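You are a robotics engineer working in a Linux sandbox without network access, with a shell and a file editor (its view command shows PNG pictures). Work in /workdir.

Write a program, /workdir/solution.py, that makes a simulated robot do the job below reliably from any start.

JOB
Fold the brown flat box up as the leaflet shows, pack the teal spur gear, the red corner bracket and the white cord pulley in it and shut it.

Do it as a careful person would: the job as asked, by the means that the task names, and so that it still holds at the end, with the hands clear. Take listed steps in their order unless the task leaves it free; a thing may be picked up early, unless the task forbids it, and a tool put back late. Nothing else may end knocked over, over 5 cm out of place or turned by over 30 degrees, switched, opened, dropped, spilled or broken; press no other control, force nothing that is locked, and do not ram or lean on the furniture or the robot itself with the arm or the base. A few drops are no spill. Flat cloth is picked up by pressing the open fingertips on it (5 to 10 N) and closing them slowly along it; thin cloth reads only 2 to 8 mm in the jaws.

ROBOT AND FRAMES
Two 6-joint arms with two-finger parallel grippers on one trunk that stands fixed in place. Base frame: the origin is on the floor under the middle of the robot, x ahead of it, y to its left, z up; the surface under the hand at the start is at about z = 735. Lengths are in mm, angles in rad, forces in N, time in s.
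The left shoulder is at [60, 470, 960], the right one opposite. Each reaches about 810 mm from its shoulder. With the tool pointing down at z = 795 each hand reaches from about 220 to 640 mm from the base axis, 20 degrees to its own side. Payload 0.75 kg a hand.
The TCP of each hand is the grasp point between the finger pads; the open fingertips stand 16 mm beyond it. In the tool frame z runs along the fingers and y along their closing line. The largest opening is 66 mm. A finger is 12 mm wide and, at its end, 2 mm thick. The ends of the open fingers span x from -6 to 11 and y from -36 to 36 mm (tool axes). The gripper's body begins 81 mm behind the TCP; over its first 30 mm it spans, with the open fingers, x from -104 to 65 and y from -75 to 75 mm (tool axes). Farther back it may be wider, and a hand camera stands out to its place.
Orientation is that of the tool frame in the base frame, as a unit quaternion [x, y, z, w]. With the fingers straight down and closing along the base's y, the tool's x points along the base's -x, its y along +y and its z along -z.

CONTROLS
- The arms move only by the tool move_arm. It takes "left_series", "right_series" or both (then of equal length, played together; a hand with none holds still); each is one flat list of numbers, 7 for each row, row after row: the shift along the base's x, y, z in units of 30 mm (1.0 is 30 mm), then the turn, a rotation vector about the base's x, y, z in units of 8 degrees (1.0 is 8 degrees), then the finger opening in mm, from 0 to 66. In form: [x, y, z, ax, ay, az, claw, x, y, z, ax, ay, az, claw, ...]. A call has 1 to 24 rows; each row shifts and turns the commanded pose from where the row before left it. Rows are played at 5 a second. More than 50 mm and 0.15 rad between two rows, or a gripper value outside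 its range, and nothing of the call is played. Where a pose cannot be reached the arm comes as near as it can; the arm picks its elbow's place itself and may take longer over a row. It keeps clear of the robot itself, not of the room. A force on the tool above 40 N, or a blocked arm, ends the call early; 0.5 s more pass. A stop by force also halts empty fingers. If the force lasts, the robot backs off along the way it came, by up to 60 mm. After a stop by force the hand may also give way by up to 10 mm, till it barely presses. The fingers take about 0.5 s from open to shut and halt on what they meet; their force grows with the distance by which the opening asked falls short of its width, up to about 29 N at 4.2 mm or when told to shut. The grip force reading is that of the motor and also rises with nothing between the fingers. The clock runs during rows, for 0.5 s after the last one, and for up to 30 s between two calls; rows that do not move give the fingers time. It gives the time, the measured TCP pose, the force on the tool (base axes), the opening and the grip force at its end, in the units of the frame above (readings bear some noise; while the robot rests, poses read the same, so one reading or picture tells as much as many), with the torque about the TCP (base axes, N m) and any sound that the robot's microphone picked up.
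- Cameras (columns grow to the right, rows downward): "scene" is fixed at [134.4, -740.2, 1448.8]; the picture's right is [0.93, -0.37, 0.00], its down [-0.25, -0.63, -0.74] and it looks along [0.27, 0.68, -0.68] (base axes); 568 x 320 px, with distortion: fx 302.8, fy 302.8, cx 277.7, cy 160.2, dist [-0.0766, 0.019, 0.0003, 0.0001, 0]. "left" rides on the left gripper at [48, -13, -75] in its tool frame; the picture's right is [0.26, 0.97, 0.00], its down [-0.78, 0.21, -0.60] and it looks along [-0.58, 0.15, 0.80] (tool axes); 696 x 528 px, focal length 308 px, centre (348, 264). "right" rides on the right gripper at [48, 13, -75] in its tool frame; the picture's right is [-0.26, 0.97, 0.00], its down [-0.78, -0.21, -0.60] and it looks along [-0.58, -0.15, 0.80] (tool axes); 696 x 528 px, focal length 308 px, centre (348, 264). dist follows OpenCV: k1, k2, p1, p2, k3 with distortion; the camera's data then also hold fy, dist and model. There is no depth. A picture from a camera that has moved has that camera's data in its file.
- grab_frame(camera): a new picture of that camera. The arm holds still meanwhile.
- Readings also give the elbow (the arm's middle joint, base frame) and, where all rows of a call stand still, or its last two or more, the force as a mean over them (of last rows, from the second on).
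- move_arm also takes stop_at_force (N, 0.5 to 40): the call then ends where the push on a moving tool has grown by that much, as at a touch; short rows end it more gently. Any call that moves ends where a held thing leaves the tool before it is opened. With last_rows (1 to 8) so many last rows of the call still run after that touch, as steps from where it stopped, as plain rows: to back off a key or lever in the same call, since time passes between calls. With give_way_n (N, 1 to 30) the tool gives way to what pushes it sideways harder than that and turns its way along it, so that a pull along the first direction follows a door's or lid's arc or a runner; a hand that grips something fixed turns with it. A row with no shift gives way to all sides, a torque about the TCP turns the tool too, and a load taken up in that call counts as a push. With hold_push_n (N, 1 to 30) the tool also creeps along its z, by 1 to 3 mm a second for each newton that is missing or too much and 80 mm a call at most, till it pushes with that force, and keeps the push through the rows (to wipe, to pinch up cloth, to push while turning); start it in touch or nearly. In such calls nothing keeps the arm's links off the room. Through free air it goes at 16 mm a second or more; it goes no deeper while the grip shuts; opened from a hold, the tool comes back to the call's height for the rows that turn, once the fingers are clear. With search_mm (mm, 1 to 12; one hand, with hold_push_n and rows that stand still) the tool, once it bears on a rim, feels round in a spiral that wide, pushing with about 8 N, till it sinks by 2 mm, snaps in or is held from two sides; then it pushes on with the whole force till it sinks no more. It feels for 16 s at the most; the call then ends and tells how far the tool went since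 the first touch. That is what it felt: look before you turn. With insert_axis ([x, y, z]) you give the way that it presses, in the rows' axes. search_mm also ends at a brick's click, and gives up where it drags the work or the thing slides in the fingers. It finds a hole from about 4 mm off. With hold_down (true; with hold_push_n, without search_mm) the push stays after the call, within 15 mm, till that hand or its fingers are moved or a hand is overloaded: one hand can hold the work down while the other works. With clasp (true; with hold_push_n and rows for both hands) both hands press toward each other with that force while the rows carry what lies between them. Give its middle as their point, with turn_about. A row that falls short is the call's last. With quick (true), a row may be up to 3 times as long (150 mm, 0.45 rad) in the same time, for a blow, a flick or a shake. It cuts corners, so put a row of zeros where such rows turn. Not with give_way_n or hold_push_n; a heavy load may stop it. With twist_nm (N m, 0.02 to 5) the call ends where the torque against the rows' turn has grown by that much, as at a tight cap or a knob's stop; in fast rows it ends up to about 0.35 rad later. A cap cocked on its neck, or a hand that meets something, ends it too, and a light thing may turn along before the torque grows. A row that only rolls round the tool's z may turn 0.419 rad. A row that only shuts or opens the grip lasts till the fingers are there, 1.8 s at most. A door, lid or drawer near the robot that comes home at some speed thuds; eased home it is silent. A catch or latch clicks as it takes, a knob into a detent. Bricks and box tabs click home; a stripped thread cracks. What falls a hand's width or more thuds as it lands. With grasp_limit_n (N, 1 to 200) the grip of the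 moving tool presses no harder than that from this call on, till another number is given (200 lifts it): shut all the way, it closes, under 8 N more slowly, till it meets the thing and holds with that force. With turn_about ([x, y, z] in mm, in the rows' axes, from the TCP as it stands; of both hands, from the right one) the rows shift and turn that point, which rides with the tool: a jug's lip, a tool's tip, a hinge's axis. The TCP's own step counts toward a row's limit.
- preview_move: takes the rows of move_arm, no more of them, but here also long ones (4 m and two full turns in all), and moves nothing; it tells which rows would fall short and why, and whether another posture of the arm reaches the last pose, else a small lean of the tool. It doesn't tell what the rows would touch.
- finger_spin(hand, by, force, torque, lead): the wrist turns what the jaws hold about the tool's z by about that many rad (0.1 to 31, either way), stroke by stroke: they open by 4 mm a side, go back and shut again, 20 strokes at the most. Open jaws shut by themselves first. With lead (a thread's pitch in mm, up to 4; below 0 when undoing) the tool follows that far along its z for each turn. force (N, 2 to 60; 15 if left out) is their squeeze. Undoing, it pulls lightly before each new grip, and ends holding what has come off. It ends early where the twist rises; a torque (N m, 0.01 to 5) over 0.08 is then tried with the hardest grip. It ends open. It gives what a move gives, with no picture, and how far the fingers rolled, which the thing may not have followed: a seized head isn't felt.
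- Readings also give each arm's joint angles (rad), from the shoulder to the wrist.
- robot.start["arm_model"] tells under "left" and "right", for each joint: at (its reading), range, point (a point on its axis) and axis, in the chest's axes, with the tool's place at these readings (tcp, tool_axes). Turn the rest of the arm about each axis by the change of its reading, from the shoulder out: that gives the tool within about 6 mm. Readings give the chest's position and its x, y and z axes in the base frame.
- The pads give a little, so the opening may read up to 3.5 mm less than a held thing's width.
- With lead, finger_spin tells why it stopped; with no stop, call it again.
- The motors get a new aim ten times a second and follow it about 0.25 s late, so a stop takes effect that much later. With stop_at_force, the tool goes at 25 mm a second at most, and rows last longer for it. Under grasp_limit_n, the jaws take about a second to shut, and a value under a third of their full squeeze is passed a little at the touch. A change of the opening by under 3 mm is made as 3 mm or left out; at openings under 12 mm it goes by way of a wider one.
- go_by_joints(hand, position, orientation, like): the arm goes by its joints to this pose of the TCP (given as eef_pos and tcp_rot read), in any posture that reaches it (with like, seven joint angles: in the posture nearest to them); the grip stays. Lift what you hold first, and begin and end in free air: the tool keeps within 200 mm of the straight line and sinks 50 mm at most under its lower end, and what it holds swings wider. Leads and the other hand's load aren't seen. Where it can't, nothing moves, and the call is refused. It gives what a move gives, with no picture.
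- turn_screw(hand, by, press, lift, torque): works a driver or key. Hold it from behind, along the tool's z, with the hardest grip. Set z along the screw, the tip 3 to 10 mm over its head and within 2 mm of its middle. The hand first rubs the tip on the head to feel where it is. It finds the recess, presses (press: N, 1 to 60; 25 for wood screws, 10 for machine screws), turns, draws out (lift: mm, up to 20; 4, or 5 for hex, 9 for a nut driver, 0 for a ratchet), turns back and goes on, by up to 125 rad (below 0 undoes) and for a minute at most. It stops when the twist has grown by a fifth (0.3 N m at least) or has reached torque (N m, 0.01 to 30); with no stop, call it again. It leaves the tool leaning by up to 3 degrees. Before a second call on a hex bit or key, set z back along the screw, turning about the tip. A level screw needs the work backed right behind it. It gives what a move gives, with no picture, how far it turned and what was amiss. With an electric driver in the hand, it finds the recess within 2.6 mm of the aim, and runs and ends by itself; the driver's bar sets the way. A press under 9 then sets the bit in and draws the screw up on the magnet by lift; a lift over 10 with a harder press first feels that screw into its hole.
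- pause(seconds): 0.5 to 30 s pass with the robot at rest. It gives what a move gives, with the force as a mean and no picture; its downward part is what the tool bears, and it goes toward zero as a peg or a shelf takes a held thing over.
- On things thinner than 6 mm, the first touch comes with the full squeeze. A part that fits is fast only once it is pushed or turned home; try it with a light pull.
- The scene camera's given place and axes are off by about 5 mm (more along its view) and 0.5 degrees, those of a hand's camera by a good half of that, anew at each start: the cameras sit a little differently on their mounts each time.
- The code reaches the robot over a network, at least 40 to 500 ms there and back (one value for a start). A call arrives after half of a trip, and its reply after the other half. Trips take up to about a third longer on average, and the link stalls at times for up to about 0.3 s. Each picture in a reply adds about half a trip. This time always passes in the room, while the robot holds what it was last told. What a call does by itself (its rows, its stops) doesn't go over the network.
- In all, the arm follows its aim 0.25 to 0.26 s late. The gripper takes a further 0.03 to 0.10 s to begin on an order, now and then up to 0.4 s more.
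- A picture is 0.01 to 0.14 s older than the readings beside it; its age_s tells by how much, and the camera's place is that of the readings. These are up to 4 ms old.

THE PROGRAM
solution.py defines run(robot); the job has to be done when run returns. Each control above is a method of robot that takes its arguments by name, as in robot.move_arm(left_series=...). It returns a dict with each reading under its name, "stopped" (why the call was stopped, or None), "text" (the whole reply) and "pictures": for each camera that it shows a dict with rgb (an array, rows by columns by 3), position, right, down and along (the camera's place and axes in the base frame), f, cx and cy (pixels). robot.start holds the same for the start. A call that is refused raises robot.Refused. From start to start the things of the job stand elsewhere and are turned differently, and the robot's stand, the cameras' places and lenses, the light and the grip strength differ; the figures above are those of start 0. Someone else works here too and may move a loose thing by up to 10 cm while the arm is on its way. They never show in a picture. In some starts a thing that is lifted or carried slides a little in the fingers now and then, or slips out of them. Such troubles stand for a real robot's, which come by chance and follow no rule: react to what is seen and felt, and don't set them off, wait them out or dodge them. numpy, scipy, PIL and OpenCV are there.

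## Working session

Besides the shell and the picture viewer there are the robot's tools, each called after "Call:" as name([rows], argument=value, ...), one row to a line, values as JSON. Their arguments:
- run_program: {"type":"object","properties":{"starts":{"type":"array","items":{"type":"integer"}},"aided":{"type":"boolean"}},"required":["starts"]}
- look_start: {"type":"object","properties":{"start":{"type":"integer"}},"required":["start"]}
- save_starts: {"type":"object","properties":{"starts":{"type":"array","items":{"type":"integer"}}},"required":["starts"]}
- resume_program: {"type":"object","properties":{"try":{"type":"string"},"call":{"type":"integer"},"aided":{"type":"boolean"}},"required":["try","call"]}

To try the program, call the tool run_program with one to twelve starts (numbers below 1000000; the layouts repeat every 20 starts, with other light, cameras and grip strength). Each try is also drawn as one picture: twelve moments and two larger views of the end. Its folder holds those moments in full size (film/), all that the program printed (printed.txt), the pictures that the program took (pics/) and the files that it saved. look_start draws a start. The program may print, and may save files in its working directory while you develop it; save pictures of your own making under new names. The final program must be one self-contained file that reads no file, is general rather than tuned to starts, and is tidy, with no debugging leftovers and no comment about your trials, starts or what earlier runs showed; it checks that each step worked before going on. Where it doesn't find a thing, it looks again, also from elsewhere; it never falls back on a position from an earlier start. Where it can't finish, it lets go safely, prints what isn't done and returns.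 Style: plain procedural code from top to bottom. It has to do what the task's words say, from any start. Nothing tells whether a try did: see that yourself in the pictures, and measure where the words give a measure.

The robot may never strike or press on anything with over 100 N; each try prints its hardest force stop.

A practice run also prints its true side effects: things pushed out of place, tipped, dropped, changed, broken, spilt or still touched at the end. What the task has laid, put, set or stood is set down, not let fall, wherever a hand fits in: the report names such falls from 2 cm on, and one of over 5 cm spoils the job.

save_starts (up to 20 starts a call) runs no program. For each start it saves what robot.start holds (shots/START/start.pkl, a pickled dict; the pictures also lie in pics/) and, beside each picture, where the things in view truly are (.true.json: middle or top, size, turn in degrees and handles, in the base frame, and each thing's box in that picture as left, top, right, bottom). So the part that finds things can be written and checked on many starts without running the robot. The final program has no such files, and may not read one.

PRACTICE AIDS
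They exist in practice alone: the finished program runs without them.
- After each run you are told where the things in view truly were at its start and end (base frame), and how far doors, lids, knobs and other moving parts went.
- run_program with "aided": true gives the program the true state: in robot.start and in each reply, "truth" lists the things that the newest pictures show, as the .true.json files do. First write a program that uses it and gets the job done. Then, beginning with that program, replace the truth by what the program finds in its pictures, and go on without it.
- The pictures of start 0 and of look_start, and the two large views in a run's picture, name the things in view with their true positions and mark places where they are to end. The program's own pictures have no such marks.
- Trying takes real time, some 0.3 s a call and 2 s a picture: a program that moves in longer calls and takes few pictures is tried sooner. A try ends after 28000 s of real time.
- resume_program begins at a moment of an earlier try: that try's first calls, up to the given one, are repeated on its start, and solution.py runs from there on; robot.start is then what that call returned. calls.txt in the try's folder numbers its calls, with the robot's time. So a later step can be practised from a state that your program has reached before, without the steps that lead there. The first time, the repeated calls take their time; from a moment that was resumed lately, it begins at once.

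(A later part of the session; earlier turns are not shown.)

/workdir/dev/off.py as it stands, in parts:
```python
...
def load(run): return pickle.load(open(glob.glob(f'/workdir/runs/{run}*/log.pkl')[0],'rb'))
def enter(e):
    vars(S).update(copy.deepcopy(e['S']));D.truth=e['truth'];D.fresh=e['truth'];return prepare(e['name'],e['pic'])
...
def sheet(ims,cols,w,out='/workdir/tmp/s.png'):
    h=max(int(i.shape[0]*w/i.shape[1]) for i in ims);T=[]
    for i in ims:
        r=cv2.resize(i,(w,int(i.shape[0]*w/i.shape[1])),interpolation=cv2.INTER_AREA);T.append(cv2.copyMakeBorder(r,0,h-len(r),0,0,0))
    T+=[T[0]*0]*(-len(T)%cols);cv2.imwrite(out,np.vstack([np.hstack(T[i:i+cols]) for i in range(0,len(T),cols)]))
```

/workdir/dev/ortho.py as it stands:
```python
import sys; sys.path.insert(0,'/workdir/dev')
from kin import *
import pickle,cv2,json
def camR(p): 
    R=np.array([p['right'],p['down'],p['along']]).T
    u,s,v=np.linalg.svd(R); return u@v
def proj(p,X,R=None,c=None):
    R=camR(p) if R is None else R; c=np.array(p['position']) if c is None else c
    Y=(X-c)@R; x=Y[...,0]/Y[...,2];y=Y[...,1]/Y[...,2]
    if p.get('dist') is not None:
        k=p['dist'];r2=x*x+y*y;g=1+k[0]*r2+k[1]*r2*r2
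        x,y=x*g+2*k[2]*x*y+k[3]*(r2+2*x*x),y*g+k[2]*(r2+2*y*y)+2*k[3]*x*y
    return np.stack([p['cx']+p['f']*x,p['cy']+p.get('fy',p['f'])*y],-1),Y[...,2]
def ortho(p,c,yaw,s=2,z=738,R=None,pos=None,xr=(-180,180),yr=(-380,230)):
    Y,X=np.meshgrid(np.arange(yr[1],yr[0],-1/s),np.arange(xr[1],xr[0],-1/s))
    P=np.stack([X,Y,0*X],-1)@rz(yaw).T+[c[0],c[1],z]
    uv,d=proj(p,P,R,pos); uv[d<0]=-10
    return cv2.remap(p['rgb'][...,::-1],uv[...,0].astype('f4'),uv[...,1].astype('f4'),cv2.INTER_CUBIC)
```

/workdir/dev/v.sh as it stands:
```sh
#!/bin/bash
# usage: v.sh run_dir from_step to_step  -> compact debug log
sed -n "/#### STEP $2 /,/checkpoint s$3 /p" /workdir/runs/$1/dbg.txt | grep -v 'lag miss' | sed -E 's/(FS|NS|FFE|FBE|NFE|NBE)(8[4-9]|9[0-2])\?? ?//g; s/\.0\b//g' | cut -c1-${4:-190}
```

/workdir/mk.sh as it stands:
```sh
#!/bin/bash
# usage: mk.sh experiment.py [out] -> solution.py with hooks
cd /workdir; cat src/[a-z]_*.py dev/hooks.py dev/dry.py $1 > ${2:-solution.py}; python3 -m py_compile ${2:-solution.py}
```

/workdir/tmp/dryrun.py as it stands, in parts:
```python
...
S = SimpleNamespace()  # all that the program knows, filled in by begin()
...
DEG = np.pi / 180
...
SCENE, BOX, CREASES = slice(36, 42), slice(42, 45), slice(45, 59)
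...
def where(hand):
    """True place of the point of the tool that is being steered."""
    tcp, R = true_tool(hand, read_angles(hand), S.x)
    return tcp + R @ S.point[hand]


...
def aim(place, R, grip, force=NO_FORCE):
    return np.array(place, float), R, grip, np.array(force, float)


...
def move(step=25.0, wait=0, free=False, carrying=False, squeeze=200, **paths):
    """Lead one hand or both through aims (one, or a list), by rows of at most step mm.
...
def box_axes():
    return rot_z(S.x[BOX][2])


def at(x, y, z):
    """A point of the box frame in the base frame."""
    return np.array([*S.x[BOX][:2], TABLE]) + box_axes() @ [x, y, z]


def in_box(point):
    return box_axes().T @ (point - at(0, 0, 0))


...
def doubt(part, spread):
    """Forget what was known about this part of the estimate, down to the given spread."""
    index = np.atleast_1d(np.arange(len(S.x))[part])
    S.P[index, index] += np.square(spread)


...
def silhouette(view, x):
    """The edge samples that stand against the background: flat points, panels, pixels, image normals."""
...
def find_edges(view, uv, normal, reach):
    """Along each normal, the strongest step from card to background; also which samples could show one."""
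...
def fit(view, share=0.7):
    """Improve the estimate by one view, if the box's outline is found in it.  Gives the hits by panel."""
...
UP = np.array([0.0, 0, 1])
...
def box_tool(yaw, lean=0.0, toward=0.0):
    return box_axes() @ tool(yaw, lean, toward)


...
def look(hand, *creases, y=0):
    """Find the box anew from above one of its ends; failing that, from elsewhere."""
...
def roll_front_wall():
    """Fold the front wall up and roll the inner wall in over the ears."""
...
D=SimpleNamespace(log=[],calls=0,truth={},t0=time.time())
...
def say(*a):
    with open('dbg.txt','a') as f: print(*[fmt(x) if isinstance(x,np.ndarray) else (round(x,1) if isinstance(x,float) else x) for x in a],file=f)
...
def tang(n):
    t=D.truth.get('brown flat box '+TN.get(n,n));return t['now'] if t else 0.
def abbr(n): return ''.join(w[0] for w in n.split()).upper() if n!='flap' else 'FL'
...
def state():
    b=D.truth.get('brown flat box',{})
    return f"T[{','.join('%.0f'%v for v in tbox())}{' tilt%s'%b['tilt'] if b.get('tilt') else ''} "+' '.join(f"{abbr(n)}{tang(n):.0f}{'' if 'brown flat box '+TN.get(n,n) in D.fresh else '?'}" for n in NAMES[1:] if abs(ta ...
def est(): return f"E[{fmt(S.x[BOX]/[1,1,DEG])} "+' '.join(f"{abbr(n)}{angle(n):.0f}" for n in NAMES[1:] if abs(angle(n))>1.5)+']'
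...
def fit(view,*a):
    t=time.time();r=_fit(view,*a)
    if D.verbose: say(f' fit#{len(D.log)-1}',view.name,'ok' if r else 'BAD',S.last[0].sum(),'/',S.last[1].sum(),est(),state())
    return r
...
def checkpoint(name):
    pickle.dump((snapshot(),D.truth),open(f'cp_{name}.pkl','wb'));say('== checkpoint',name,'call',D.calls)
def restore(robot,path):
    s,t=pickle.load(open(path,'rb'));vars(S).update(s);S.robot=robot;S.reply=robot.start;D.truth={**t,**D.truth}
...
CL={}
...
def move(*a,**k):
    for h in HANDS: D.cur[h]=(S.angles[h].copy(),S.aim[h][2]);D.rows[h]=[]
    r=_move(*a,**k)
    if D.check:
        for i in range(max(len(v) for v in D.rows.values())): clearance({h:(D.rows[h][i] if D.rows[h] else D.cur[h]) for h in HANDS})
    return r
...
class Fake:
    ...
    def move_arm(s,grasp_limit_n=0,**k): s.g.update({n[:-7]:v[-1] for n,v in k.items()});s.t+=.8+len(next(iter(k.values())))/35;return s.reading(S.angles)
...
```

```bash
cd /workdir; for s in 0 6 8; do echo "=== $s"; dev/v.sh 045_start$s 5 5 175 | head -42; done; grep -H 'checkpoint s4' runs/045_start*/dbg.txt
```

```text
=== 0
#### STEP 5 roll the front wall in t 591.9 real 613
look left True 235 306 E[365.6,-14.9,-0.4 NFE83 ] T[365,-14,-1 ]
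land l 0.1,166,3.1 e -0.1,-1.3,0.2 F16 r 1.6,-41.3,5.4 e -1.6,-2.7,-1.4 F33 T[366,-13,0 ]
raised l 1,155.5,36.3 e -1,-0.2,-1.5 F15 r 1.7,-41.4,5.3 e -1.7,-2.6,-1.3 F33 T[366,-13,0 WT18 IW19]
lifted l -0.4,171.3,41.8 e 0.4,1.4,-2.6 F11 T[366,-13,0 WT4 IW5]
((0, 45), 0) l 47,190.4,28.5 e -2,-5.7,-2.6 F15 r 2.1,-41.6,5.4 e -2.1,-2.4,-1.4 F32 T[367,-13,-1 WT19 IW21]
((90, 45), 0) l 45.7,57.1,86.4 e -0.7,2.8,1.4 F12 r 2.2,-41.5,5.5 e -2.2,-2.5,-1.5 F31 T[367,-13,-1 FW91 WT27 IW21]
((90, 80), 62.7) l 41.8,69,53.6 e 3.2,5.3,0.4 F11 r 2.3,-41.4,5.5 e -2.3,-2.6,-1.5 F32 T[367,-13,-1 FW89 WT55 IW27]
  ! 264 stopped in row 15 (left hand): the held thing left the tool; the commanded pose is now the measured one stopped in row 15 (left hand): the held thing left the tool; th
  take over left 2.6,-6.1,16.3
  take over right 6.2,5.2,5.8
  ! 265 stopped in row 1 (left hand): the held thing left the tool; the commanded pose is now the measured one stopped in row 1 (left hand): the held thing left the tool; the 
  take over left 2.6,-6.1,16.3
  take over right 6.2,5.2,5.8
((90, 155), 28.3) l 43.8,74.4,8.7 e 1.2,-1.1,4.6 F15 r 2.2,-41.3,5.4 e -2.2,-2.7,-1.4 F21 T[367,-13,-1 FW89 WT64 IW95]
('shut', 8.4) l 44.1,82.6,7.6 e 0.9,0.4,1.4 F15 T[367,-14,-1 FW90 WT67 IW113]
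('press', 0, 8.4) l 44.3,85.5,6.6 e 0.7,-2.5,2.4 F10 r -63.5,78.5,60.3 e 1.5,-0.5,-3.3 F11 T[367,-12,-1 FW90 WT64 IW115]
('press', 8, 8.4) l 44.8,86.2,6.7 e 0.2,-3.2,2.3 F10 r -63,79.5,60 e 1,-1.5,-3 F13 T[368,-11,-1 FW90 WT65 IW115]
('press', 14, 8.4) l 44.8,86.5,6.6 e 0.2,-3.5,2.4 F10 r -63,79.7,59.9 e 1,-1.7,-2.9 F19 T[368,-11,-1 FW90 WT65 IW115]
('press', 18, 8.4) l 44.8,86.7,6.5 e 0.2,-3.7,2.5 F8 r -62.9,79.9,59.8 e 0.9,-1.9,-2.8 F24 T[368,-11,-1 FW90 WT65 IW115]
('press', 21, 8.4) l 44.7,86.9,6.5 e 0.3,-3.9,2.5 F9 r -62.9,79.9,59.8 e 0.9,-1.9,-2.8 F27 T[368,-11,-1 FW90 WT66 IW114]
('press', 24, 8.4) l 44.7,87,6.5 e 0.3,-4,2.5 F8 r -63,79.9,59.7 e 1,-1.9,-2.7 F32 T[368,-11,-1 FW90 WT67 IW113]
('press', 27, 8.4) l 44.7,87.2,6.5 e 0.3,-4.2,2.5 F8 r -62.9,79.9,59.6 e 0.9,-1.9,-2.6 F34 T[368,-11,-1 FW90 WT68 IW112]
open l 44.8,82.5,6 e 0.2,-1.5,3 F13 r -63,81.3,60.4 e 1,-3.3,-3.4 F7 T[368,-10,-1 FW89 WT64 IW93]
('again', 8) r -63,82.8,61.2 e 1,-4.8,-4.2 F12 T[370,-8,1 FW88 WT54 IW72]
('again', 12) r -62.9,82.2,60.6 e 0.9,-4.2,-3.6 F16 T[370,-8,1 FW88 WT60 IW72]
('again', 16) r -62.9,82,59.9 e 0.9,-4,-2.9 F22 T[370,-8,1 FW88 WT66 IW71]
('again', 19) r -62.8,81.7,59.2 e 0.8,-3.7,-2.2 F24 T[370,-8,1 FW88 WT74 IW69]
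CL front wall
  scan front wall 90 -> 52 6201
look left False 127 256 E[365.5,-15.3,-0.4 NFE83 FW90 WT90 IW90] T[370,-8,1 FW52 WT41 IW69]
look left False 165 247 E[365.5,-15.3,-0.4 NFE83 FW90 WT90 IW90] T[370,-8,1 FW52 WT41 IW69]
look right False 94 207 E[365.5,-15.3,-0.4 NFE83 FW90 WT90 IW90] T[370,-8,1 FW52 WT41 IW69]
  scan front wall 90 -> 48 6845
look left True 200 264 E[369.9,-11.5,1 NFE83 FW50 WT90 IW90] T[370,-8,1 FW52 WT41 IW69]
land l -0.4,155.1,4.9 e 0.4,9.5,-1.6 F6 r 0.1,-42.3,5.6 e -0.1,-1.7,-1.6 F39 T[371,-7,1 FW74 WT41 IW69]
raised l -7.5,134.6,39.2 e 7.5,20.7,-4.5 F7 r 0.5,-40.8,5.5 e -0.5,-3.2,-1.5 F32 T[372,-6,1 FW85 WT41 IW69]
lifted l 0.3,170.1,65.3 e -0.3,2.6,-3.2 F9 T[372,-5,1 FW52 WT41 IW69]
((0, 45), 0) l 43.1,173.6,33.5 e 1.9,11.1,-7.5 F6 r 0.7,-40.4,5.5 e -0.7,-3.6,-1.5 F32 T[372,-5,1 FW52 WT41 IW69]
((90, 45), 0) l 37.3,53.9,83 e 7.7,6,4.8 F11 r 0.9,-40.3,5.5 e -0.9,-3.7,-1.5 F32 T[372,-5,1 FW52 WT41 IW69]
((90, 80), 62.1) l 40.6,69.2,66.1 e 4.4,5.1,-12.1 F38 r 1.4,-40.6,5.4 e -1.4,-3.4,-1.4 F31 T[372,-5,1 FFE99 NFE100 FW41 WT47 IW78]
  ! 315 stopped in row 10 (left hand): the force on the tool passed its limit at 40 N (the readings are from after the stop); the commanded pose is now the measured one stoppe
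=== 6
#### STEP 5 roll the front wall in t 736.6 real 731
look left True 272 313 E[363.4,-14.9,0.1 ] T[364,-20,0 ]
land l 1.8,165.8,2.5 e -1.8,-1.1,0.1 F17 r 1.7,-44.1,5.2 e -1.7,0.1,-1.2 F33 T[365,-19,0 ]
raised l 1.8,159.1,32.3 e -1.8,-3.7,1.8 F14 r 2.1,-44.2,4.9 e -2.1,0.2,-0.9 F35 T[365,-19,0 FW2 WT14 IW14]
lifted l 0.4,172.8,33.4 e -0.4,-0.2,1.7 F11 T[365,-19,0 ]
((0, 45), 0) l 39.9,173.9,27.2 e 5.1,10.8,-2 F5 r 2.4,-43.7,4.9 e -2.4,-0.3,-0.9 F33 T[365,-18,0 ]
((90, 45), 0) l 38.7,56.4,80.4 e 6.3,3.5,6.6 F12 r 2.5,-43,5.3 e -2.5,-1,-1.3 F31 T[366,-18,0 ]
((90, 80), 61.9) l 39.6,74.4,43.8 e 5.4,-0.1,9.5 F11 r 2.7,-42.8,5.3 e -2.7,-1.2,-1.3 F32 T[366,-18,0 ]
((90, 155), 28.9) l 36.6,69.4,2.8 e 8.4,3.9,9.6 F5 r 2.7,-42.6,5.3 e -2.7,-1.4,-1.3 F30 T[366,-18,0 FFE94 ]
('shut', 2) l 36.5,81.8,4 e 8.5,1.2,5 F10 T[366,-17,0 FFE94 ]
TROUBLE roll_front_wall () the front wall is not between the fingers T[366,-17,0 FFE94 ]
  scan front wall 90 -> -12 13381
  scan front wall 90 -> -12 13362
look left False 223 337 E[363.4,-14.9,0.1 FW90 WT90 IW90] T[367,-24,-1 ]
look left False 72 260 E[363.4,-14.9,0.1 FW90 WT90 IW90] T[367,-24,-1 ]
  scan front wall 90 -> 32 2510
look right False 61 231 E[363.4,-14.9,0.1 FW90 WT90 IW90] T[367,-24,-1 ]
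  scan front wall 90 -> -8 12532
  scan front wall 90 -> -8 12499
look left False 81 274 E[363.4,-14.9,0.1 FW90 WT90 IW90] T[367,-24,-1 ]
EXC Traceback (most recent call last):
  File "solution.py", line 1590, in steps
    try: ok=step()
            ~~~~^^
  File "solution.py", line 1469, in front_wall_in
    look('left', 'front wall', y=40)
    ~~~~^^^^^^^^^^^^^^^^^^^^^^^^^^^^
  File "solution.py", line 894, in look
    raise LookupError('the box is not to be found')
LookupError: the box is not to be found

#### RESULT 5 False E[363.4,-14.9,0.1 FW90 WT90 IW90] T[367,-24,-1 ]
== checkpoint s5 call 318
=== 8
#### STEP 5 roll the front wall in t 623.7 real 642
look left True 292 323 E[363.3,-14,0.1 NS82 ] T[362,-13,0 NS82 ]
land l 0.7,166.1,3.3 e -0.7,-1.4,0.1 F11 r 2.8,-41.6,5.6 e -2.8,-2.4,-1.6 F33 T[363,-11,0 NS82 ]
raised l 1,158.3,33.1 e -1,-3,1.7 F14 r 2.8,-41.7,5.6 e -2.8,-2.3,-1.6 F32 T[363,-11,0 NS82 WT16 IW15]
lifted l -0.2,172.4,35.7 e 0.2,0.2,0.3 F10 T[363,-11,0 NS82 WT2]
((0, 45), 0) l 48.5,198.1,23.7 e -3.5,-13.4,2.3 F16 r 3.1,-41.8,5.5 e -3.1,-2.2,-1.5 F32 T[363,-11,0 NS82 WT13 IW10]
((90, 45), 0) l 42.9,56.7,87.3 e 2.1,3.2,0.5 F10 r 3.5,-41.5,5.4 e -3.5,-2.5,-1.4 F30 T[364,-11,0 NS82 FW78 WT55 IW12]
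((90, 80), 62.3) l 39.4,69.7,51.9 e 5.6,4.7,2.1 F10 r 3.5,-41.3,5.4 e -3.5,-2.7,-1.4 F32 T[364,-11,0 FW83 WT72 IW17]
  ! 296 stopped in row 15 (left hand): the held thing left the tool; the commanded pose is now the measured one stopped in row 15 (left hand): the held thing left the tool; th
  take over left 2.7,-4.5,13.3
  take over right 5,5.5,8.8
((90, 155), 28.9) l 43.9,74.9,10.3 e 1.1,-1.6,3 F8 r 3.4,-41.9,5.6 e -3.4,-2.1,-1.6 F22 T[364,-11,0 FW90 WT97 IW59]
('shut', 8.4) l 45.1,84.2,11 e -0.1,-1.2,-2 F5 T[364,-12,-1 FW90 WT72 IW109]
('press', 0, 8.7) l 47.5,83.5,13.4 e -2.5,-0.5,-4.4 F9 r -61,76.9,58 e -1,1.1,-1 F16 T[363,-11,-1 tilt1 FW90 WT73 IW107]
('press', 8, 8.7) l 47.4,83.9,13.3 e -2.4,-0.9,-4.3 F8 r -59.7,78,57.5 e -2.3,-0,-0.5 F19 T[363,-11,-1 tilt1 FW90 WT75 IW105 BW-2]
('press', 14, 8.7) l 47.6,84.4,12.9 e -2.6,-1.4,-3.9 F7 r -59.5,79,57 e -2.5,-1,0 F19 T[363,-11,-1 tilt2 FW90 WT80 IW101 BW-2]
  ! 307 None heard: click, click
('press', 18, 8.7) l 47.6,84.5,12.7 e -2.6,-1.5,-3.7 F6 r -59.6,78.2,56.6 e -2.4,-0.2,0.4 F23 T[363,-11,-1 tilt1 FW90 WT80 IW100]
open l 46.5,84.2,6.4 e -1.5,-3.2,2.6 F11 r -59.4,78.2,57.1 e -2.6,-0.2,-0.1 F7 T[363,-10,-1 tilt1 FW90 WT81 IW98]
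('again', 8) r -59.5,78.6,56.8 e -2.5,-0.6,0.2 F12 T[363,-10,-1 tilt1 FW90 WT81 IW98]
('again', 12) r -59.5,78,56.4 e -2.5,-0,0.6 F18 T[363,-10,-1 FW90 WT83 IW96]
('again', 16) r -59.5,78.5,56.1 e -2.5,-0.5,0.9 F21 T[363,-10,-1 FW90 WT86 IW93]
('again', 19) r -59.5,78.2,55.6 e -2.5,-0.2,1.4 F23 T[363,-10,-1 FW90 WT90 IW90]
CL front wall
look left True 231 312 E[362.7,-10.5,-0.8 NS82 FW90 WT90 IW90] T[363,-9,-1 FW90 WT90 IW89]
#### RESULT 5 True E[362.7,-10.5,-0.8 NS82 FW90 WT90 IW90] T[363,-9,-1 FW90 WT90 IW89]
== checkpoint s5 call 320
runs/045_start0/dbg.txt:== checkpoint s4 call 247
runs/045_start13/dbg.txt:== checkpoint s4 call 271
runs/045_start6/dbg.txt:== checkpoint s4 call 283
runs/045_start8/dbg.txt:== checkpoint s4 call 279
```

```bash
cd /workdir; grep -n 'SLOT' dev/flatfit.py | head -3; cat > dev/e10.py <<'EOF'
def w3(): return ' '.join(f"{abbr(n)}{tang(n):.1f}" for n in ('front wall','wall top','inner wall'))
def r3(tag):
    say(tag,'op',S.reply['left_opening'],'gf',S.reply['left_grip_force'],'l',in_box(where('left')),'r',in_box(where('right')),w3(),S.reply.get('heard'))
    return 'click' in str(S.reply.get('heard'))
def lock_inner_wall():
    R = S.aim['left'][1]
    move(wait=4, left=aim(at(45, 83, 9), R, 0));r3('shut')
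    S.x[BOX][:2] += box_axes()[:2, 1] * (in_box(where('left'))[1] - 83)
    move(wait=1, left=aim(at(45, 81, 9), R, 14));r3('14')
    move(wait=5, squeeze=10, left=aim(at(45, 83, 9), R, 0, -3 * UP));r3('light')
    move(right=aim(*S.aim['right'][:3]))
    move(right=[aim(at(-10, -85, 75), S.aim['right'][1], 0), aim(at(-62, -85, 85), box_tool(90, 22, 35), 0)])
    Q = box_tool(90, 22, 35)
    move(free=True, right=[aim(at(-62, 78, z), Q, 0) for z in (75, 66)])
    checkpoint('top')
    for force in (0,8,14,20):
        move(step=4, wait=2, right=aim(at(-62, 78, 57), Q, 0, -force * UP))
        if r3(('press',force)): return
    checkpoint('pressed')
    for force in (20,14,8,25):
        move(step=4, wait=2, right=aim(at(-62, 78, 57), Q, 0, -force * UP))
        if r3(('press',force)): return
        move(wait=2, left=aim(at(45, 82, 9), R, 14))
        if r3('ease'): return
        move(wait=5, squeeze=10, left=aim(at(45, 83, 9), R, 0, -3 * UP))
        if r3('again'): return
def main(robot):
    restore(robot,'/workdir/runs/045_start0/cp_s4.pkl');D.verbose=False
    look('left',y=60);roll_front_wall()
EOF
./mk.sh dev/e10.py
```

```text
5:SLOT=np.array([[31.9, 77.7], [32.1, 82.3], [68.6, 82.3], [68.8, 77.7]])
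7:    half=HALF if half is None else half; slot=SLOT if slot is None else slot
```

Call:
resume_program(try="045_start0", call=247, aided=true)

```text
start 0: the program ran to its end; ended at 665 s after 27 calls; force stops 0; side effects: order box front is still touched; order box roll is still touched; order box inner is still touched; picture: runs/046_start0/film.png
truly, at the start (base frame, mm): brown flat box middle [399.0, -103.0, 736.0], turned -178.0 degrees; teal spur gear middle [566.0, 233.0, 743.0], turned -23.0 degrees; brown flat box inside top [399.0, -104.0, 738.0], turned -178.0 degrees; red corner bracket middle [398.0, 203.0, 743.0], turned -174.0 degrees; white cord pulley middle [473.0, 208.0, 743.0], turned -98.0 degrees; brown flat box right front ear middle [277.0, 6.0, 736.0], turned to -0.0 degrees (shut 90.0, open 0.0); brown flat box right side middle [281.0, -107.0, 736.0], turned to 0.0 degrees (shut 90.0, open 0.0); brown flat box front wall middle [395.0, 11.0, 736.0], turned to -0.0 degrees (shut 90.0, open 0.0); brown flat box inner wall middle [392.0, 70.0, 736.0], turned to -0.0 degrees (shut 90.0, open 0.0); brown flat box wall top middle [393.0, 40.0, 736.0], turned to -0.0 degrees (shut 90.0, open 0.0); brown flat box right back ear middle [285.0, -219.0, 736.0], turned to 0.0 degrees (shut 90.0, open 0.0); brown flat box back wall middle [403.0, -216.0, 736.0], turned to -0.0 degrees (shut 90.0, open 0.0); brown flat box left front ear middle [513.0, 14.0, 736.0], turned to -0.0 degrees (shut 90.0, open 0.0); brown flat box left side middle [517.0, -98.0, 736.0], turned to 0.0 degrees (shut 90.0, open 0.0); brown flat box left back ear middle [521.0, -211.0, 736.0], turned to 0.0 degrees (shut 90.0, open 0.0);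 brown flat box right lid wing middle [299.0, -331.0, 736.0], turned to 0.0 degrees (shut 90.0, open 0.0)
truly, at the end (base frame, mm): brown flat box middle [369.0, -9.0, 737.0], turned 179.0 degrees; teal spur gear middle [566.0, 233.0, 743.0], turned -23.0 degrees; brown flat box inside top [369.0, -11.0, 738.0], turned 179.0 degrees; red corner bracket middle [399.0, 270.0, 743.0], turned 149.0 degrees; white cord pulley middle [473.0, 208.0, 743.0], turned -98.0 degrees; brown flat box left front ear middle [433.0, 73.0, 763.0], turned to 89.6 degrees (shut 90.0, open 0.0); brown flat box right front ear middle [308.0, 75.0, 763.0], turned to 89.6 degrees (shut 90.0, open 0.0); brown flat box front wall middle [371.0, 78.0, 763.0], turned to 89.6 degrees (shut 90.0, open 0.0); brown flat box inner wall middle [371.0, 71.0, 764.0], turned to 99.8 degrees (shut 90.0, open 0.0); brown flat box wall top middle [371.0, 74.0, 790.0], turned to 80.6 degrees (shut 90.0, open 0.0); brown flat box right side middle [277.0, -7.0, 763.0], turned to 89.6 degrees (shut 90.0, open 0.0); brown flat box left side middle [461.0, -11.0, 763.0], turned to 89.8 degrees (shut 90.0, open 0.0); brown flat box right back ear middle [305.0, -93.0, 764.0], turned to 86.9 degrees (shut 90.0, open 0.0); brown flat box left back ear middle [430.0, -95.0, 764.0], turned to 86.8 degrees (shut 90.0, open 0.0); brown flat box back wall middle [367.0, -123.0, 737.0], turned to -0.3 degrees (shut 90.0, open 0.0); brown flat box lid middle [365.0, -231.0, 737.0], turned to 0.0 degrees (shut 90.0, open 0.0)
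truly, parts that move: brown flat box right front ear turns from 90 (shut) to 0 (open) degrees: -0 at the start, -27.9 to 147.2 on the way, 89.6 at the end; brown flat box right side turns from 90 (shut) to 0 (open) degrees: 0 at the start, 0 to 146.7 on the way, 89.6 at the end; brown flat box front wall turns from 90 (shut) to 0 (open) degrees: -0 at the start, -0.1 to 90.6 on the way, 89.6 at the end; brown flat box inner wall turns from 90 (shut) to 0 (open) degrees: -0 at the start, -0 to 109.7 on the way, 99.8 at the end; brown flat box wall top turns from 90 (shut) to 0 (open) degrees: -0 at the start, -0.1 to 97.5 on the way, 80.6 at the end; brown flat box right back ear turns from 90 (shut) to 0 (open) degrees: 0 at the start, -27.9 to 147 on the way, 86.9 at the end; brown flat box back wall turns from 90 (shut) to 0 (open) degrees: -0 at the start, -1.6 to 0.3 on the way, -0.3 at the end; brown flat box left front ear turns from 90 (shut) to 0 (open) degrees: -0 at the start, -29.1 to 147.4 on the way, 89.6 at the end
```

```bash
cd /workdir; cat > dev/t.sh <<'EOF'
#!/bin/bash
# usage: t.sh run_dir [width] -> whole debug log, compact
grep -v 'lag miss\|take over\|^CL' /workdir/runs/$1/dbg.txt | sed -E 's/(FS|NS|FFE|FBE|NFE|NBE)(8[4-9]|9[0-2])\?? ?//g; s/\.0\b//g; s/; the commanded pose.*//' | cut -c1-${2:-170}
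EOF
chmod +x dev/t.sh; dev/t.sh 046_start0
```

```text
look left True 247 307 E[365.5,-15.1,-0.4 NFE83 ] T[365,-14,-1 ]
land l 0.3,166.7,3.3 e -0.3,-2.1,-0.2 F17 r 1.1,-41,5.4 e -1.1,-3,-1.4 F35 T[366,-12,0 ]
raised l 1,157.1,35.3 e -1,-1.7,-0.7 F16 r 1.3,-41,5.3 e -1.3,-3,-1.3 F36 T[367,-12,0 WT19 IW17]
lifted l -0.4,171.6,40.2 e 0.4,1,-2.1 F12 T[367,-12,0 WT5 IW4]
((0, 45), 0) l 47.3,192.3,27.3 e -2.3,-7.6,-1.6 F14 r 2.2,-41.1,5.3 e -2.2,-2.9,-1.3 F35 T[367,-12,-1 WT19 IW18]
((90, 45), 0) l 44.6,57.1,86.4 e 0.4,2.8,1.1 F13 r 2.2,-41,5.4 e -2.2,-3,-1.4 F30 T[368,-12,-1 FW91 WT32 IW16]
((90, 80), 62.5) l 41.2,69.3,52.2 e 3.8,5,1.6 F11 r 2.3,-40.9,5.4 e -2.3,-3.1,-1.4 F33 T[368,-12,-1 NFE93 FW88 WT63 IW21]
((90, 155), 27.9) l 45.1,75.4,9.6 e -0.1,-2,3.3 F10 r 2.4,-40.9,5.4 e -2.4,-3.1,-1.4 F32 T[368,-12,-1 FW90 WT98 IW60]
shut op 8.2 gf 22.9 l 45.3,85,10.8 r 2.4,-40.8,5.4 FW90 WT70.6 IW109.6 None
14 op 14.2 gf 0 l 45.7,82,11.2 r 2.4,-42.8,5.4 FW89.8 WT69.5 IW108.9 None
light op 8.5 gf 14 l 46,83,11.1 r 2.5,-42.8,5.4 FW90 WT70.4 IW109.7 None
== checkpoint top call 23
('press', 0) op 8.5 gf 14.2 l 46.9,85.5,11.4 r -61,78.7,59.4 FW89.9 WT71.5 IW108.6 None
('press', 8) op 8.5 gf 14.4 l 47.1,86.1,11.2 r -60.5,79.5,58.9 FW89.8 WT73.7 IW106.5 None
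('press', 14) op 8.5 gf 14.1 l 47.1,86.2,11.2 r -60.4,79.2,58.5 FW89.7 WT76.6 IW103.7 None
  ! 27 None heard: click, click
('press', 20) op 8.5 gf 14.2 l 47.1,86.1,11.2 r -60.6,78.5,58.3 FW89.6 WT80.6 IW99.8 click, click
real 659 calls 27
```

```bash
cd /workdir; sed -n '262,284p' runs/045_start0/calls.txt | cut -c1-150; cat > dev/e11.py <<'EOF'
def w3(): return ' '.join(f"{abbr(n)}{tang(n):.1f}" for n in ('front wall','wall top','inner wall'))
def r3(tag):
    say(tag,'op',S.reply['left_opening'],'gf',S.reply['left_grip_force'],'l',in_box(where('left')),'r',in_box(where('right')),'F',np.array(S.reply['right_wrist_force']),w3(),S.reply.get('heard'))
    return 'click' in str(S.reply.get('heard'))
def main(robot):
    restore(robot,'/workdir/runs/045_start0/cp_s4.pkl');D.verbose=False
    r3('start')
    for k in range(3):
        S.reply=robot.move_arm(left_series=[0,0,0,0,0,0,14]*3)
        if r3('ease'): return
        S.reply=robot.move_arm(left_series=[0,0,0,0,0,0,0]*6,grasp_limit_n=10)
        if r3('shut'): return
EOF
./mk.sh dev/e11.py
```

```text
262 636.1 s move_arm
263 638.9 s move_arm
264 643.2 s move_arm
265 644.5 s move_arm
266 646.3 s move_arm
267 648.4 s move_arm
268 650.1 s move_arm
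269 652.0 s move_arm
270 654.4 s move_arm
271 659.4 s move_arm
272 661.8 s move_arm
273 663.5 s move_arm
274 665.3 s move_arm
275 666.9 s move_arm
276 668.5 s move_arm
277 669.8 s move_arm
278 671.2 s move_arm
279 672.5 s move_arm
280 674.9 s move_arm
281 676.9 s move_arm
282 679.8 s move_arm
283 683.0 s move_arm
284 684.6 s move_arm
```

Call:
resume_program(try="045_start0", call=277, aided=true)

```text
start 0: the program ran to its end; ended at 681 s after 6 calls; force stops 0; side effects: order box front is still touched; order box roll is still touched; order box inner is still touched; picture: runs/047_start0/film.png
truly, at the start (base frame, mm): brown flat box middle [399.0, -103.0, 736.0], turned -178.0 degrees; teal spur gear middle [566.0, 233.0, 743.0], turned -23.0 degrees; brown flat box inside top [399.0, -104.0, 738.0], turned -178.0 degrees; red corner bracket middle [398.0, 203.0, 743.0], turned -174.0 degrees; white cord pulley middle [473.0, 208.0, 743.0], turned -98.0 degrees; brown flat box right front ear middle [277.0, 6.0, 736.0], turned to -0.0 degrees (shut 90.0, open 0.0); brown flat box right side middle [281.0, -107.0, 736.0], turned to 0.0 degrees (shut 90.0, open 0.0); brown flat box front wall middle [395.0, 11.0, 736.0], turned to -0.0 degrees (shut 90.0, open 0.0); brown flat box inner wall middle [392.0, 70.0, 736.0], turned to -0.0 degrees (shut 90.0, open 0.0); brown flat box wall top middle [393.0, 40.0, 736.0], turned to -0.0 degrees (shut 90.0, open 0.0); brown flat box right back ear middle [285.0, -219.0, 736.0], turned to 0.0 degrees (shut 90.0, open 0.0); brown flat box back wall middle [403.0, -216.0, 736.0], turned to -0.0 degrees (shut 90.0, open 0.0); brown flat box left front ear middle [513.0, 14.0, 736.0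], turned to -0.0 degrees (shut 90.0, open 0.0); brown flat box left side middle [517.0, -98.0, 736.0], turned to 0.0 degrees (shut 90.0, open 0.0); brown flat box left back ear middle [521.0, -211.0, 736.0], turned to 0.0 degrees (shut 90.0, open 0.0); brown flat box right lid wing middle [299.0, -331.0, 736.0], turned to 0.0 degrees (shut 90.0, open 0.0)
truly, at the end (base frame, mm): brown flat box middle [368.0, -10.0, 737.0], turned 179.0 degrees; teal spur gear middle [566.0, 233.0, 743.0], turned -23.0 degrees; brown flat box inside top [368.0, -12.0, 738.0], turned 179.0 degrees; red corner bracket middle [399.0, 270.0, 743.0], turned 149.0 degrees; white cord pulley middle [473.0, 208.0, 743.0], turned -98.0 degrees; brown flat box left front ear middle [432.0, 73.0, 764.0], turned to 89.6 degrees (shut 90.0, open 0.0); brown flat box front wall middle [369.0, 77.0, 763.0], turned to 89.8 degrees (shut 90.0, open 0.0); brown flat box inner wall middle [369.0, 69.0, 766.0], turned to 108.1 degrees (shut 90.0, open 0.0); brown flat box right front ear middle [306.0, 74.0, 764.0], turned to 89.6 degrees (shut 90.0, open 0.0); brown flat box wall top middle [369.0, 73.0, 791.0], turned to 69.8 degrees (shut 90.0, open 0.0); brown flat box right side middle [276.0, -9.0, 763.0], turned to 88.3 degrees (shut 90.0, open 0.0); brown flat box left side middle [461.0, -11.0, 763.0], turned to 88.3 degrees (shut 90.0, open 0.0); brown flat box right back ear middle [305.0, -94.0, 764.0], turned to 86.9 degrees (shut 90.0, open 0.0); brown flat box left back ear middle [431.0, -95.0, 764.0], turned to 86.7 degrees (shut 90.0, open 0.0); brown flat box back wall middle [367.0, -123.0, 737.0], turned to -0.1 degrees (shut 90.0, open 0.0); brown flat box lid middle [366.0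, -231.0, 737.0], turned to 0.0 degrees (shut 90.0, open 0.0)
truly, parts that move: brown flat box right front ear turns from 90 (shut) to 0 (open) degrees: -0 at the start, -0 to 92.4 on the way, 89.6 at the end; brown flat box right side turns from 90 (shut) to 0 (open) degrees: 0 at the start, 0 to 88.3 on the way, 88.3 at the end; brown flat box front wall turns from 90 (shut) to 0 (open) degrees: -0 at the start, -0 to 90.6 on the way, 89.8 at the end; brown flat box inner wall turns from 90 (shut) to 0 (open) degrees: -0 at the start, -0 to 115.4 on the way, 108.1 at the end; brown flat box wall top turns from 90 (shut) to 0 (open) degrees: -0 at the start, -0.1 to 70.2 on the way, 69.8 at the end; brown flat box right back ear turns from 90 (shut) to 0 (open) degrees: 0 at the start, 0 to 87 on the way, 86.9 at the end; brown flat box back wall turns from 90 (shut) to 0 (open) degrees: -0 at the start, -0.2 to 0.1 on the way, -0.1 at the end; brown flat box left front ear turns from 90 (shut) to 0 (open) degrees: -0 at the start, -0 to 91.7 on the way, 89.6 at the end
```

```bash
cd /workdir; dev/t.sh 047_start0
```

```text
start op 8.4 gf 16.7 l 44.6,86.7,6.6 r -63.4,79.5,60 F -1.4,-5.7,27 FW90.2 WT65.9 IW114 None
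ease op 14.4 gf 0 l 44.7,86.7,5.3 r -63.4,79.5,59.6 F -1.2,-4.8,25.8 FW89.7 WT70.1 IW107.3 None
shut op 11.1 gf 8.3 l 44.5,86.3,5.3 r -63.4,79.7,59.6 F -1.8,-4.3,26.6 FW89.8 WT69.9 IW107.7 None
ease op 14.1 gf 0.1 l 43.6,87.6,5.6 r -63.3,79.7,59.6 F -1.5,-4.2,26.2 FW89.7 WT70.2 IW107.4 None
shut op 10.9 gf 10.3 l 43.6,86.8,5.6 r -63.3,79.8,59.6 F -1.4,-4.3,26.5 FW89.8 WT69.8 IW107.9 None
ease op 13.9 gf 0 l 42.9,87.4,5.8 r -63.3,79.8,59.6 F -0.7,-3.4,26.1 FW89.7 WT70.1 IW107.6 None
shut op 10.7 gf 10.8 l 43,87,5.8 r -63.3,79.8,59.6 F -1.2,-3.5,27.7 FW89.8 WT69.8 IW108.1 None
real 119 calls 6
```

```bash
cd /workdir; sed -i 's/\*6,grasp_limit_n=10)/*4,grasp_limit_n=200)/' dev/e11.py; ./mk.sh dev/e11.py
```

```text
(no output)
```

Call:
resume_program(try="045_start0", call=277, aided=true)

```text
start 0: the program ran to its end; ended at 675 s after 3 calls; force stops 0; side effects: order box roll is still touched; picture: runs/048_start0/film.png
truly, at the start (base frame, mm): brown flat box middle [399.0, -103.0, 736.0], turned -178.0 degrees; teal spur gear middle [566.0, 233.0, 743.0], turned -23.0 degrees; brown flat box inside top [399.0, -104.0, 738.0], turned -178.0 degrees; red corner bracket middle [398.0, 203.0, 743.0], turned -174.0 degrees; white cord pulley middle [473.0, 208.0, 743.0], turned -98.0 degrees; brown flat box right front ear middle [277.0, 6.0, 736.0], turned to -0.0 degrees (shut 90.0, open 0.0); brown flat box right side middle [281.0, -107.0, 736.0], turned to 0.0 degrees (shut 90.0, open 0.0); brown flat box front wall middle [395.0, 11.0, 736.0], turned to -0.0 degrees (shut 90.0, open 0.0); brown flat box inner wall middle [392.0, 70.0, 736.0], turned to -0.0 degrees (shut 90.0, open 0.0); brown flat box wall top middle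 [393.0, 40.0, 736.0], turned to -0.0 degrees (shut 90.0, open 0.0); brown flat box right back ear middle [285.0, -219.0, 736.0], turned to 0.0 degrees (shut 90.0, open 0.0); brown flat box back wall middle [403.0, -216.0, 736.0], turned to -0.0 degrees (shut 90.0, open 0.0); brown flat box left front ear middle [513.0, 14.0, 736.0], turned to -0.0 degrees (shut 90.0, open 0.0); brown flat box left side middle [517.0, -98.0, 736.0], turned to 0.0 degrees (shut 90.0, open 0.0); brown flat box left back ear middle [521.0, -211.0, 736.0], turned to 0.0 degrees (shut 90.0, open 0.0); brown flat box right lid wing middle [299.0, -331.0, 736.0], turned to 0.0 degrees (shut 90.0, open 0.0)
truly, at the end (base frame, mm): brown flat box middle [368.0, -10.0, 737.0], turned 179.0 degrees; brown flat box inside top [368.0, -12.0, 738.0], turned 179.0 degrees; red corner bracket middle [399.0, 270.0, 743.0], turned 149.0 degrees; brown flat box right front ear middle [306.0, 74.0, 764.0], turned to 89.6 degrees (shut 90.0, open 0.0); brown flat box front wall middle [369.0, 76.0, 763.0], turned to 89.7 degrees (shut 90.0, open 0.0); brown flat box inner wall middle [369.0, 69.0, 764.0], turned to 96.2 degrees (shut 90.0, open 0.0); brown flat box wall top middle [369.0, 73.0, 790.0], turned to 83.0 degrees (shut 90.0, open 0.0); brown flat box right side middle [276.0, -9.0, 763.0], turned to 88.9 degrees (shut 90.0, open 0.0); brown flat box left side middle [460.0, -11.0, 763.0], turned to 88.9 degrees (shut 90.0, open 0.0); brown flat box right back ear middle [304.0, -94.0, 764.0], turned to 86.8 degrees (shut 90.0, open 0.0); brown flat box left back ear middle [430.0, -96.0, 764.0], turned to 86.6 degrees (shut 90.0, open 0.0); brown flat box back wall middle [367.0, -124.0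, 737.0], turned to -0.2 degrees (shut 90.0, open 0.0); brown flat box lid middle [365.0, -232.0, 736.0], turned to 0.1 degrees (shut 90.0, open 0.0); brown flat box right lid wing middle [258.0, -234.0, 737.0], turned to 0.1 degrees (shut 90.0, open 0.0); box leaflet middle [704.0, -52.0, 868.0], turned -89.0 degrees; brown flat box left lid wing middle [473.0, -236.0, 737.0], turned to 0.1 degrees (shut 90.0, open 0.0)
truly, parts that move: brown flat box right front ear turns from 90 (shut) to 0 (open) degrees: -0 at the start, -0 to 89.7 on the way, 89.6 at the end; brown flat box right side turns from 90 (shut) to 0 (open) degrees: 0 at the start, 0 to 88.9 on the way, 88.9 at the end; brown flat box front wall turns from 90 (shut) to 0 (open) degrees: -0 at the start, -0 to 90.2 on the way, 89.7 at the end; brown flat box inner wall turns from 90 (shut) to 0 (open) degrees: -0 at the start, -0 to 114 on the way, 96.2 at the end; brown flat box wall top turns from 90 (shut) to 0 (open) degrees: -0 at the start, -0 to 83 on the way, 83 at the end; brown flat box right back ear turns from 90 (shut) to 0 (open) degrees: 0 at the start, 0 to 86.9 on the way, 86.8 at the end; brown flat box back wall turns from 90 (shut) to 0 (open) degrees: -0 at the start, -0.2 to -0 on the way, -0.2 at the end; brown flat box left front ear turns from 90 (shut) to 0 (open) degrees: -0 at the start, -0 to -0 on the way, -0 at the end
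```

```bash
cd /workdir; dev/t.sh 048_start0
```

```text
start op 8.4 gf 16.7 l 44.6,86.7,6.6 r -63.4,79.5,60 F -1.4,-5.7,27 FW90.2 WT65.9 IW114 None
ease op 14.4 gf 0 l 44.7,86.7,5.3 r -63.4,79.5,59.6 F -1.2,-4.9,25.8 FW89.7 WT70.1 IW107.3 None
shut op 8.2 gf 29 l 44.6,87.4,5.4 r -63.1,79.5,59.4 F -0.7,-4.9,26.5 FW89.9 WT71.8 IW108.4 None
  ! 3 None heard: click, click
ease op 14.2 gf 0.1 l 43.9,87.7,5.5 r -63.1,79.2,58.2 F -0.4,-3.6,25.9 FW89.7 WT82.9 IW96.2 click, click
real 8 calls 3
```

```bash
cd /workdir
cat dev/off.py; grep -h '^look' runs/045_start8/dbg.txt | cut -c1-40 | tr '\n' ';'; python3 - <<'EOF'
import pickle,sys
sys.path.insert(0,'/workdir')
L=pickle.load(open('/workdir/runs/045_start8/log.pkl','rb'))
print([(i,l['name'][0],l['call']) for i,l in enumerate(L) if l['call']>270])
EOF
```

```text
# offline helpers: exec(open('dev/off.py').read())
import glob,pickle,sys,copy
for f in sorted(glob.glob('/workdir/src/[a-z]_*.py'))+['/workdir/dev/hooks.py']: exec(compile(open(f).read(),f,'exec'))
say=lambda *a:print(*[fmt(x) if isinstance(x,np.ndarray) else x for x in a])
D.verbose=False
def load(run): return pickle.load(open(glob.glob(f'/workdir/runs/{run}*/log.pkl')[0],'rb'))
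def enter(e):
    vars(S).update(copy.deepcopy(e['S']));D.truth=e['truth'];D.fresh=e['truth'];return prepare(e['name'],e['pic'])
def draw(v,x=None,col=(255,255,0),im=None,scale=1):
    x=S.x if x is None else x
    if im is None: im=cv2.resize(np.ascontiguousarray(v.rgb.astype(np.uint8)[...,::-1]),None,fx=scale,fy=scale,interpolation=cv2.INTER_CUBIC)
    uv,d=pixels(v,camera(v,x),placed(x,EDGE,EDGE_PANEL))
    for p in uv[d>20]: cv2.circle(im,tuple(np.clip(np.round((p+.5)*scale-.5),-9999,9999).astype(int)),0,col,-1)
    return im
def sheet(ims,cols,w,out='/workdir/tmp/s.png'):
    h=max(int(i.shape[0]*w/i.shape[1]) for i in ims);T=[]
    for i in ims:
        r=cv2.resize(i,(w,int(i.shape[0]*w/i.shape[1])),interpolation=cv2.INTER_AREA);T.append(cv2.copyMakeBorder(r,0,h-len(r),0,0,0))
    T+=[T[0]*0]*(-len(T)%cols);cv2.imwrite(out,np.vstack([np.hstack(T[i:i+cols]) for i in range(0,len(T),cols)]))
look right True 200 202 E[497.8,-8.9,6.6;look right True 194 195 E[420.5,-86.5,-6;look right True 189 192 E[408.4,-90.9,-9;look right True 198 216 E[407.2,-93.2,-9;look right True 188 211 E[410.7,-92.8,-1;look left True 241 268 E[411.0,-93.4,-10;look left True 214 238 E[374.4,-23.1,-1.;look left True 201 226 E[363.7,-14.2,-0.;look left True 271 294 E[363.4,-14.3,-0.;look left True 284 320 E[363.6,-14.1,-0.;look right True 202 223 E[363.9,-14.4,-0;look right True 207 241 E[363.4,-14.0,-0;look left True 292 323 E[363.3,-14.0,0.1;look left True 231 312 E[362.7,-10.5,-0.;look right True 228 268 E[360.7,-11.4,-0;look right True 209 266 E[361.7,-6.0,0.4;look right True 282 304 E[361.5,-3.1,-0.;look right True 240 288 E[363.1,-3.7,-0.;look right True 230 302 E[364.0,-8.2,0.7;look right True 250 284 E[364.3,-9.2,-0.;look left False 169 332 E[364.3,-9.2,-0.;look left False 170 270 E[364.3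,-9.2,-0.;look right True 205 267 E[364.7,-8.7,0.4;look left False 172 326 E[364.7,-8.7,0.4;look left False 168 268 E[364.7,-8.7,0.4;look right True 203 267 E[366.5,-9.1,0.2;look left False 218 377 E[366.5,-9.1,0.2;look left False 216 314 E[366.5,-9.1,0.2;look right True 206 264 E[367.2,-9.8,0.3;look left False 213 372 E[367.2,-9.8,0.3;look left False 212 326 E[367.2,-9.8,0.3;look right True 208 274 E[368.4,-9.3,0.1;look left True 227 316 E[367.0,2.2,0.5 F;[(52, 'r', 278), (53, 'l', 281), (54, 'l', 319), (55, 'r', 322), (56, 'r', 342), (57, 'r', 367), (58, 'r', 393), (59, 'r', 419), (60, 'r', 436), (61, 'l', 439), (62, 'l', 442), (63, 'r', 445), (64, 'l', 448), (65, 'l', 450), (66, 'l', 461), (67, 'l', 464), (68, 'r', 467), (69, 'l', 470), (70, 'l', 472), (71, 'l', 482), (72, 'l', 485), (73, 'r', 488), (74, 'l', 491), (75, 'l', 493), (76, 'l', 502), (77, 'l', 504), (78, 'l', 514), (79, 'l', 517), (80, 'l', 520), (81, 'r', 523), (82, 'l', 548)]
```

```bash
cd /workdir; cat > dev/x12.py <<'EOF'
exec(open('dev/off.py').read())
L=load('045_start8');ims=[]
for i in map(int,sys.argv[1:]):
    v=enter(L[i]);doubt(BOX,[4,4,DEG]);r=fit(v,0.2);print(i,S.last[0].sum(),S.last[1].sum(),est(),state())
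    pts,own,uv,n=silhouette(v,S.x);f,g,sh=find_edges(v,uv,n,2.5);hit=g&(abs(np.sum((f-uv)*n,1))<1.5)
    im=np.ascontiguousarray(v.rgb.astype(np.uint8)[...,::-1])
    for p,h,s in zip(uv,hit,sh):
        if h or s: cv2.circle(im,tuple(np.round(p).astype(int)),1,(255,255,0) if h else (0,0,255),-1)
    ims.append(im)
sheet(ims,2,600)
EOF
python3 dev/x12.py 54 61 63 82
```

```text
54 230 313 E[362.7,-10.6,-0.8 FS84 NS82 FFE84 FBE86 NFE87 NBE87 FW90 WT90 IW90] T[363,-9,-1 FS89 NS89 FFE90 FBE87 NFE90 NBE86 FW90 WT90 IW89]
61 168 333 E[365.6,-9.8,0.1 FS84 NS82 FFE84 FBE87 NFE83 NBE87 FW89 WT93 IW90 BW34 L12 FW95 NW98 FL53] T[366,-9,-1 FS89 NS89 FFE90 FBE87 NFE90 NBE86 FW90 WT90 IW89 BW36 L10 FW97 NW97 FL56]
63 205 267 E[364.7,-8.7,0.4 FS84 NS82 FFE84 FBE88 NFE83 NBE87 FW89 WT94 IW90 BW34 L13 FW95 NW91 FL53] T[366,-9,-1 FS89 NS89 FFE90 FBE87 NFE90 NBE86 FW90 WT90 IW89 BW36 L10 FW97 NW97 FL56]
82 223 312 E[367.3,2.1,0.5 FS85 NS82 FFE84 FBE89 NFE83 NBE81 FW89 WT97 IW91 BW88 L91 FW95 NW91 FL90] T[368,4,0 FS89 NS89 FFE90 FBE90 NFE90 NBE90 FW90 WT90 IW89 BW88 L93 FW97 NW96 FL86]
```

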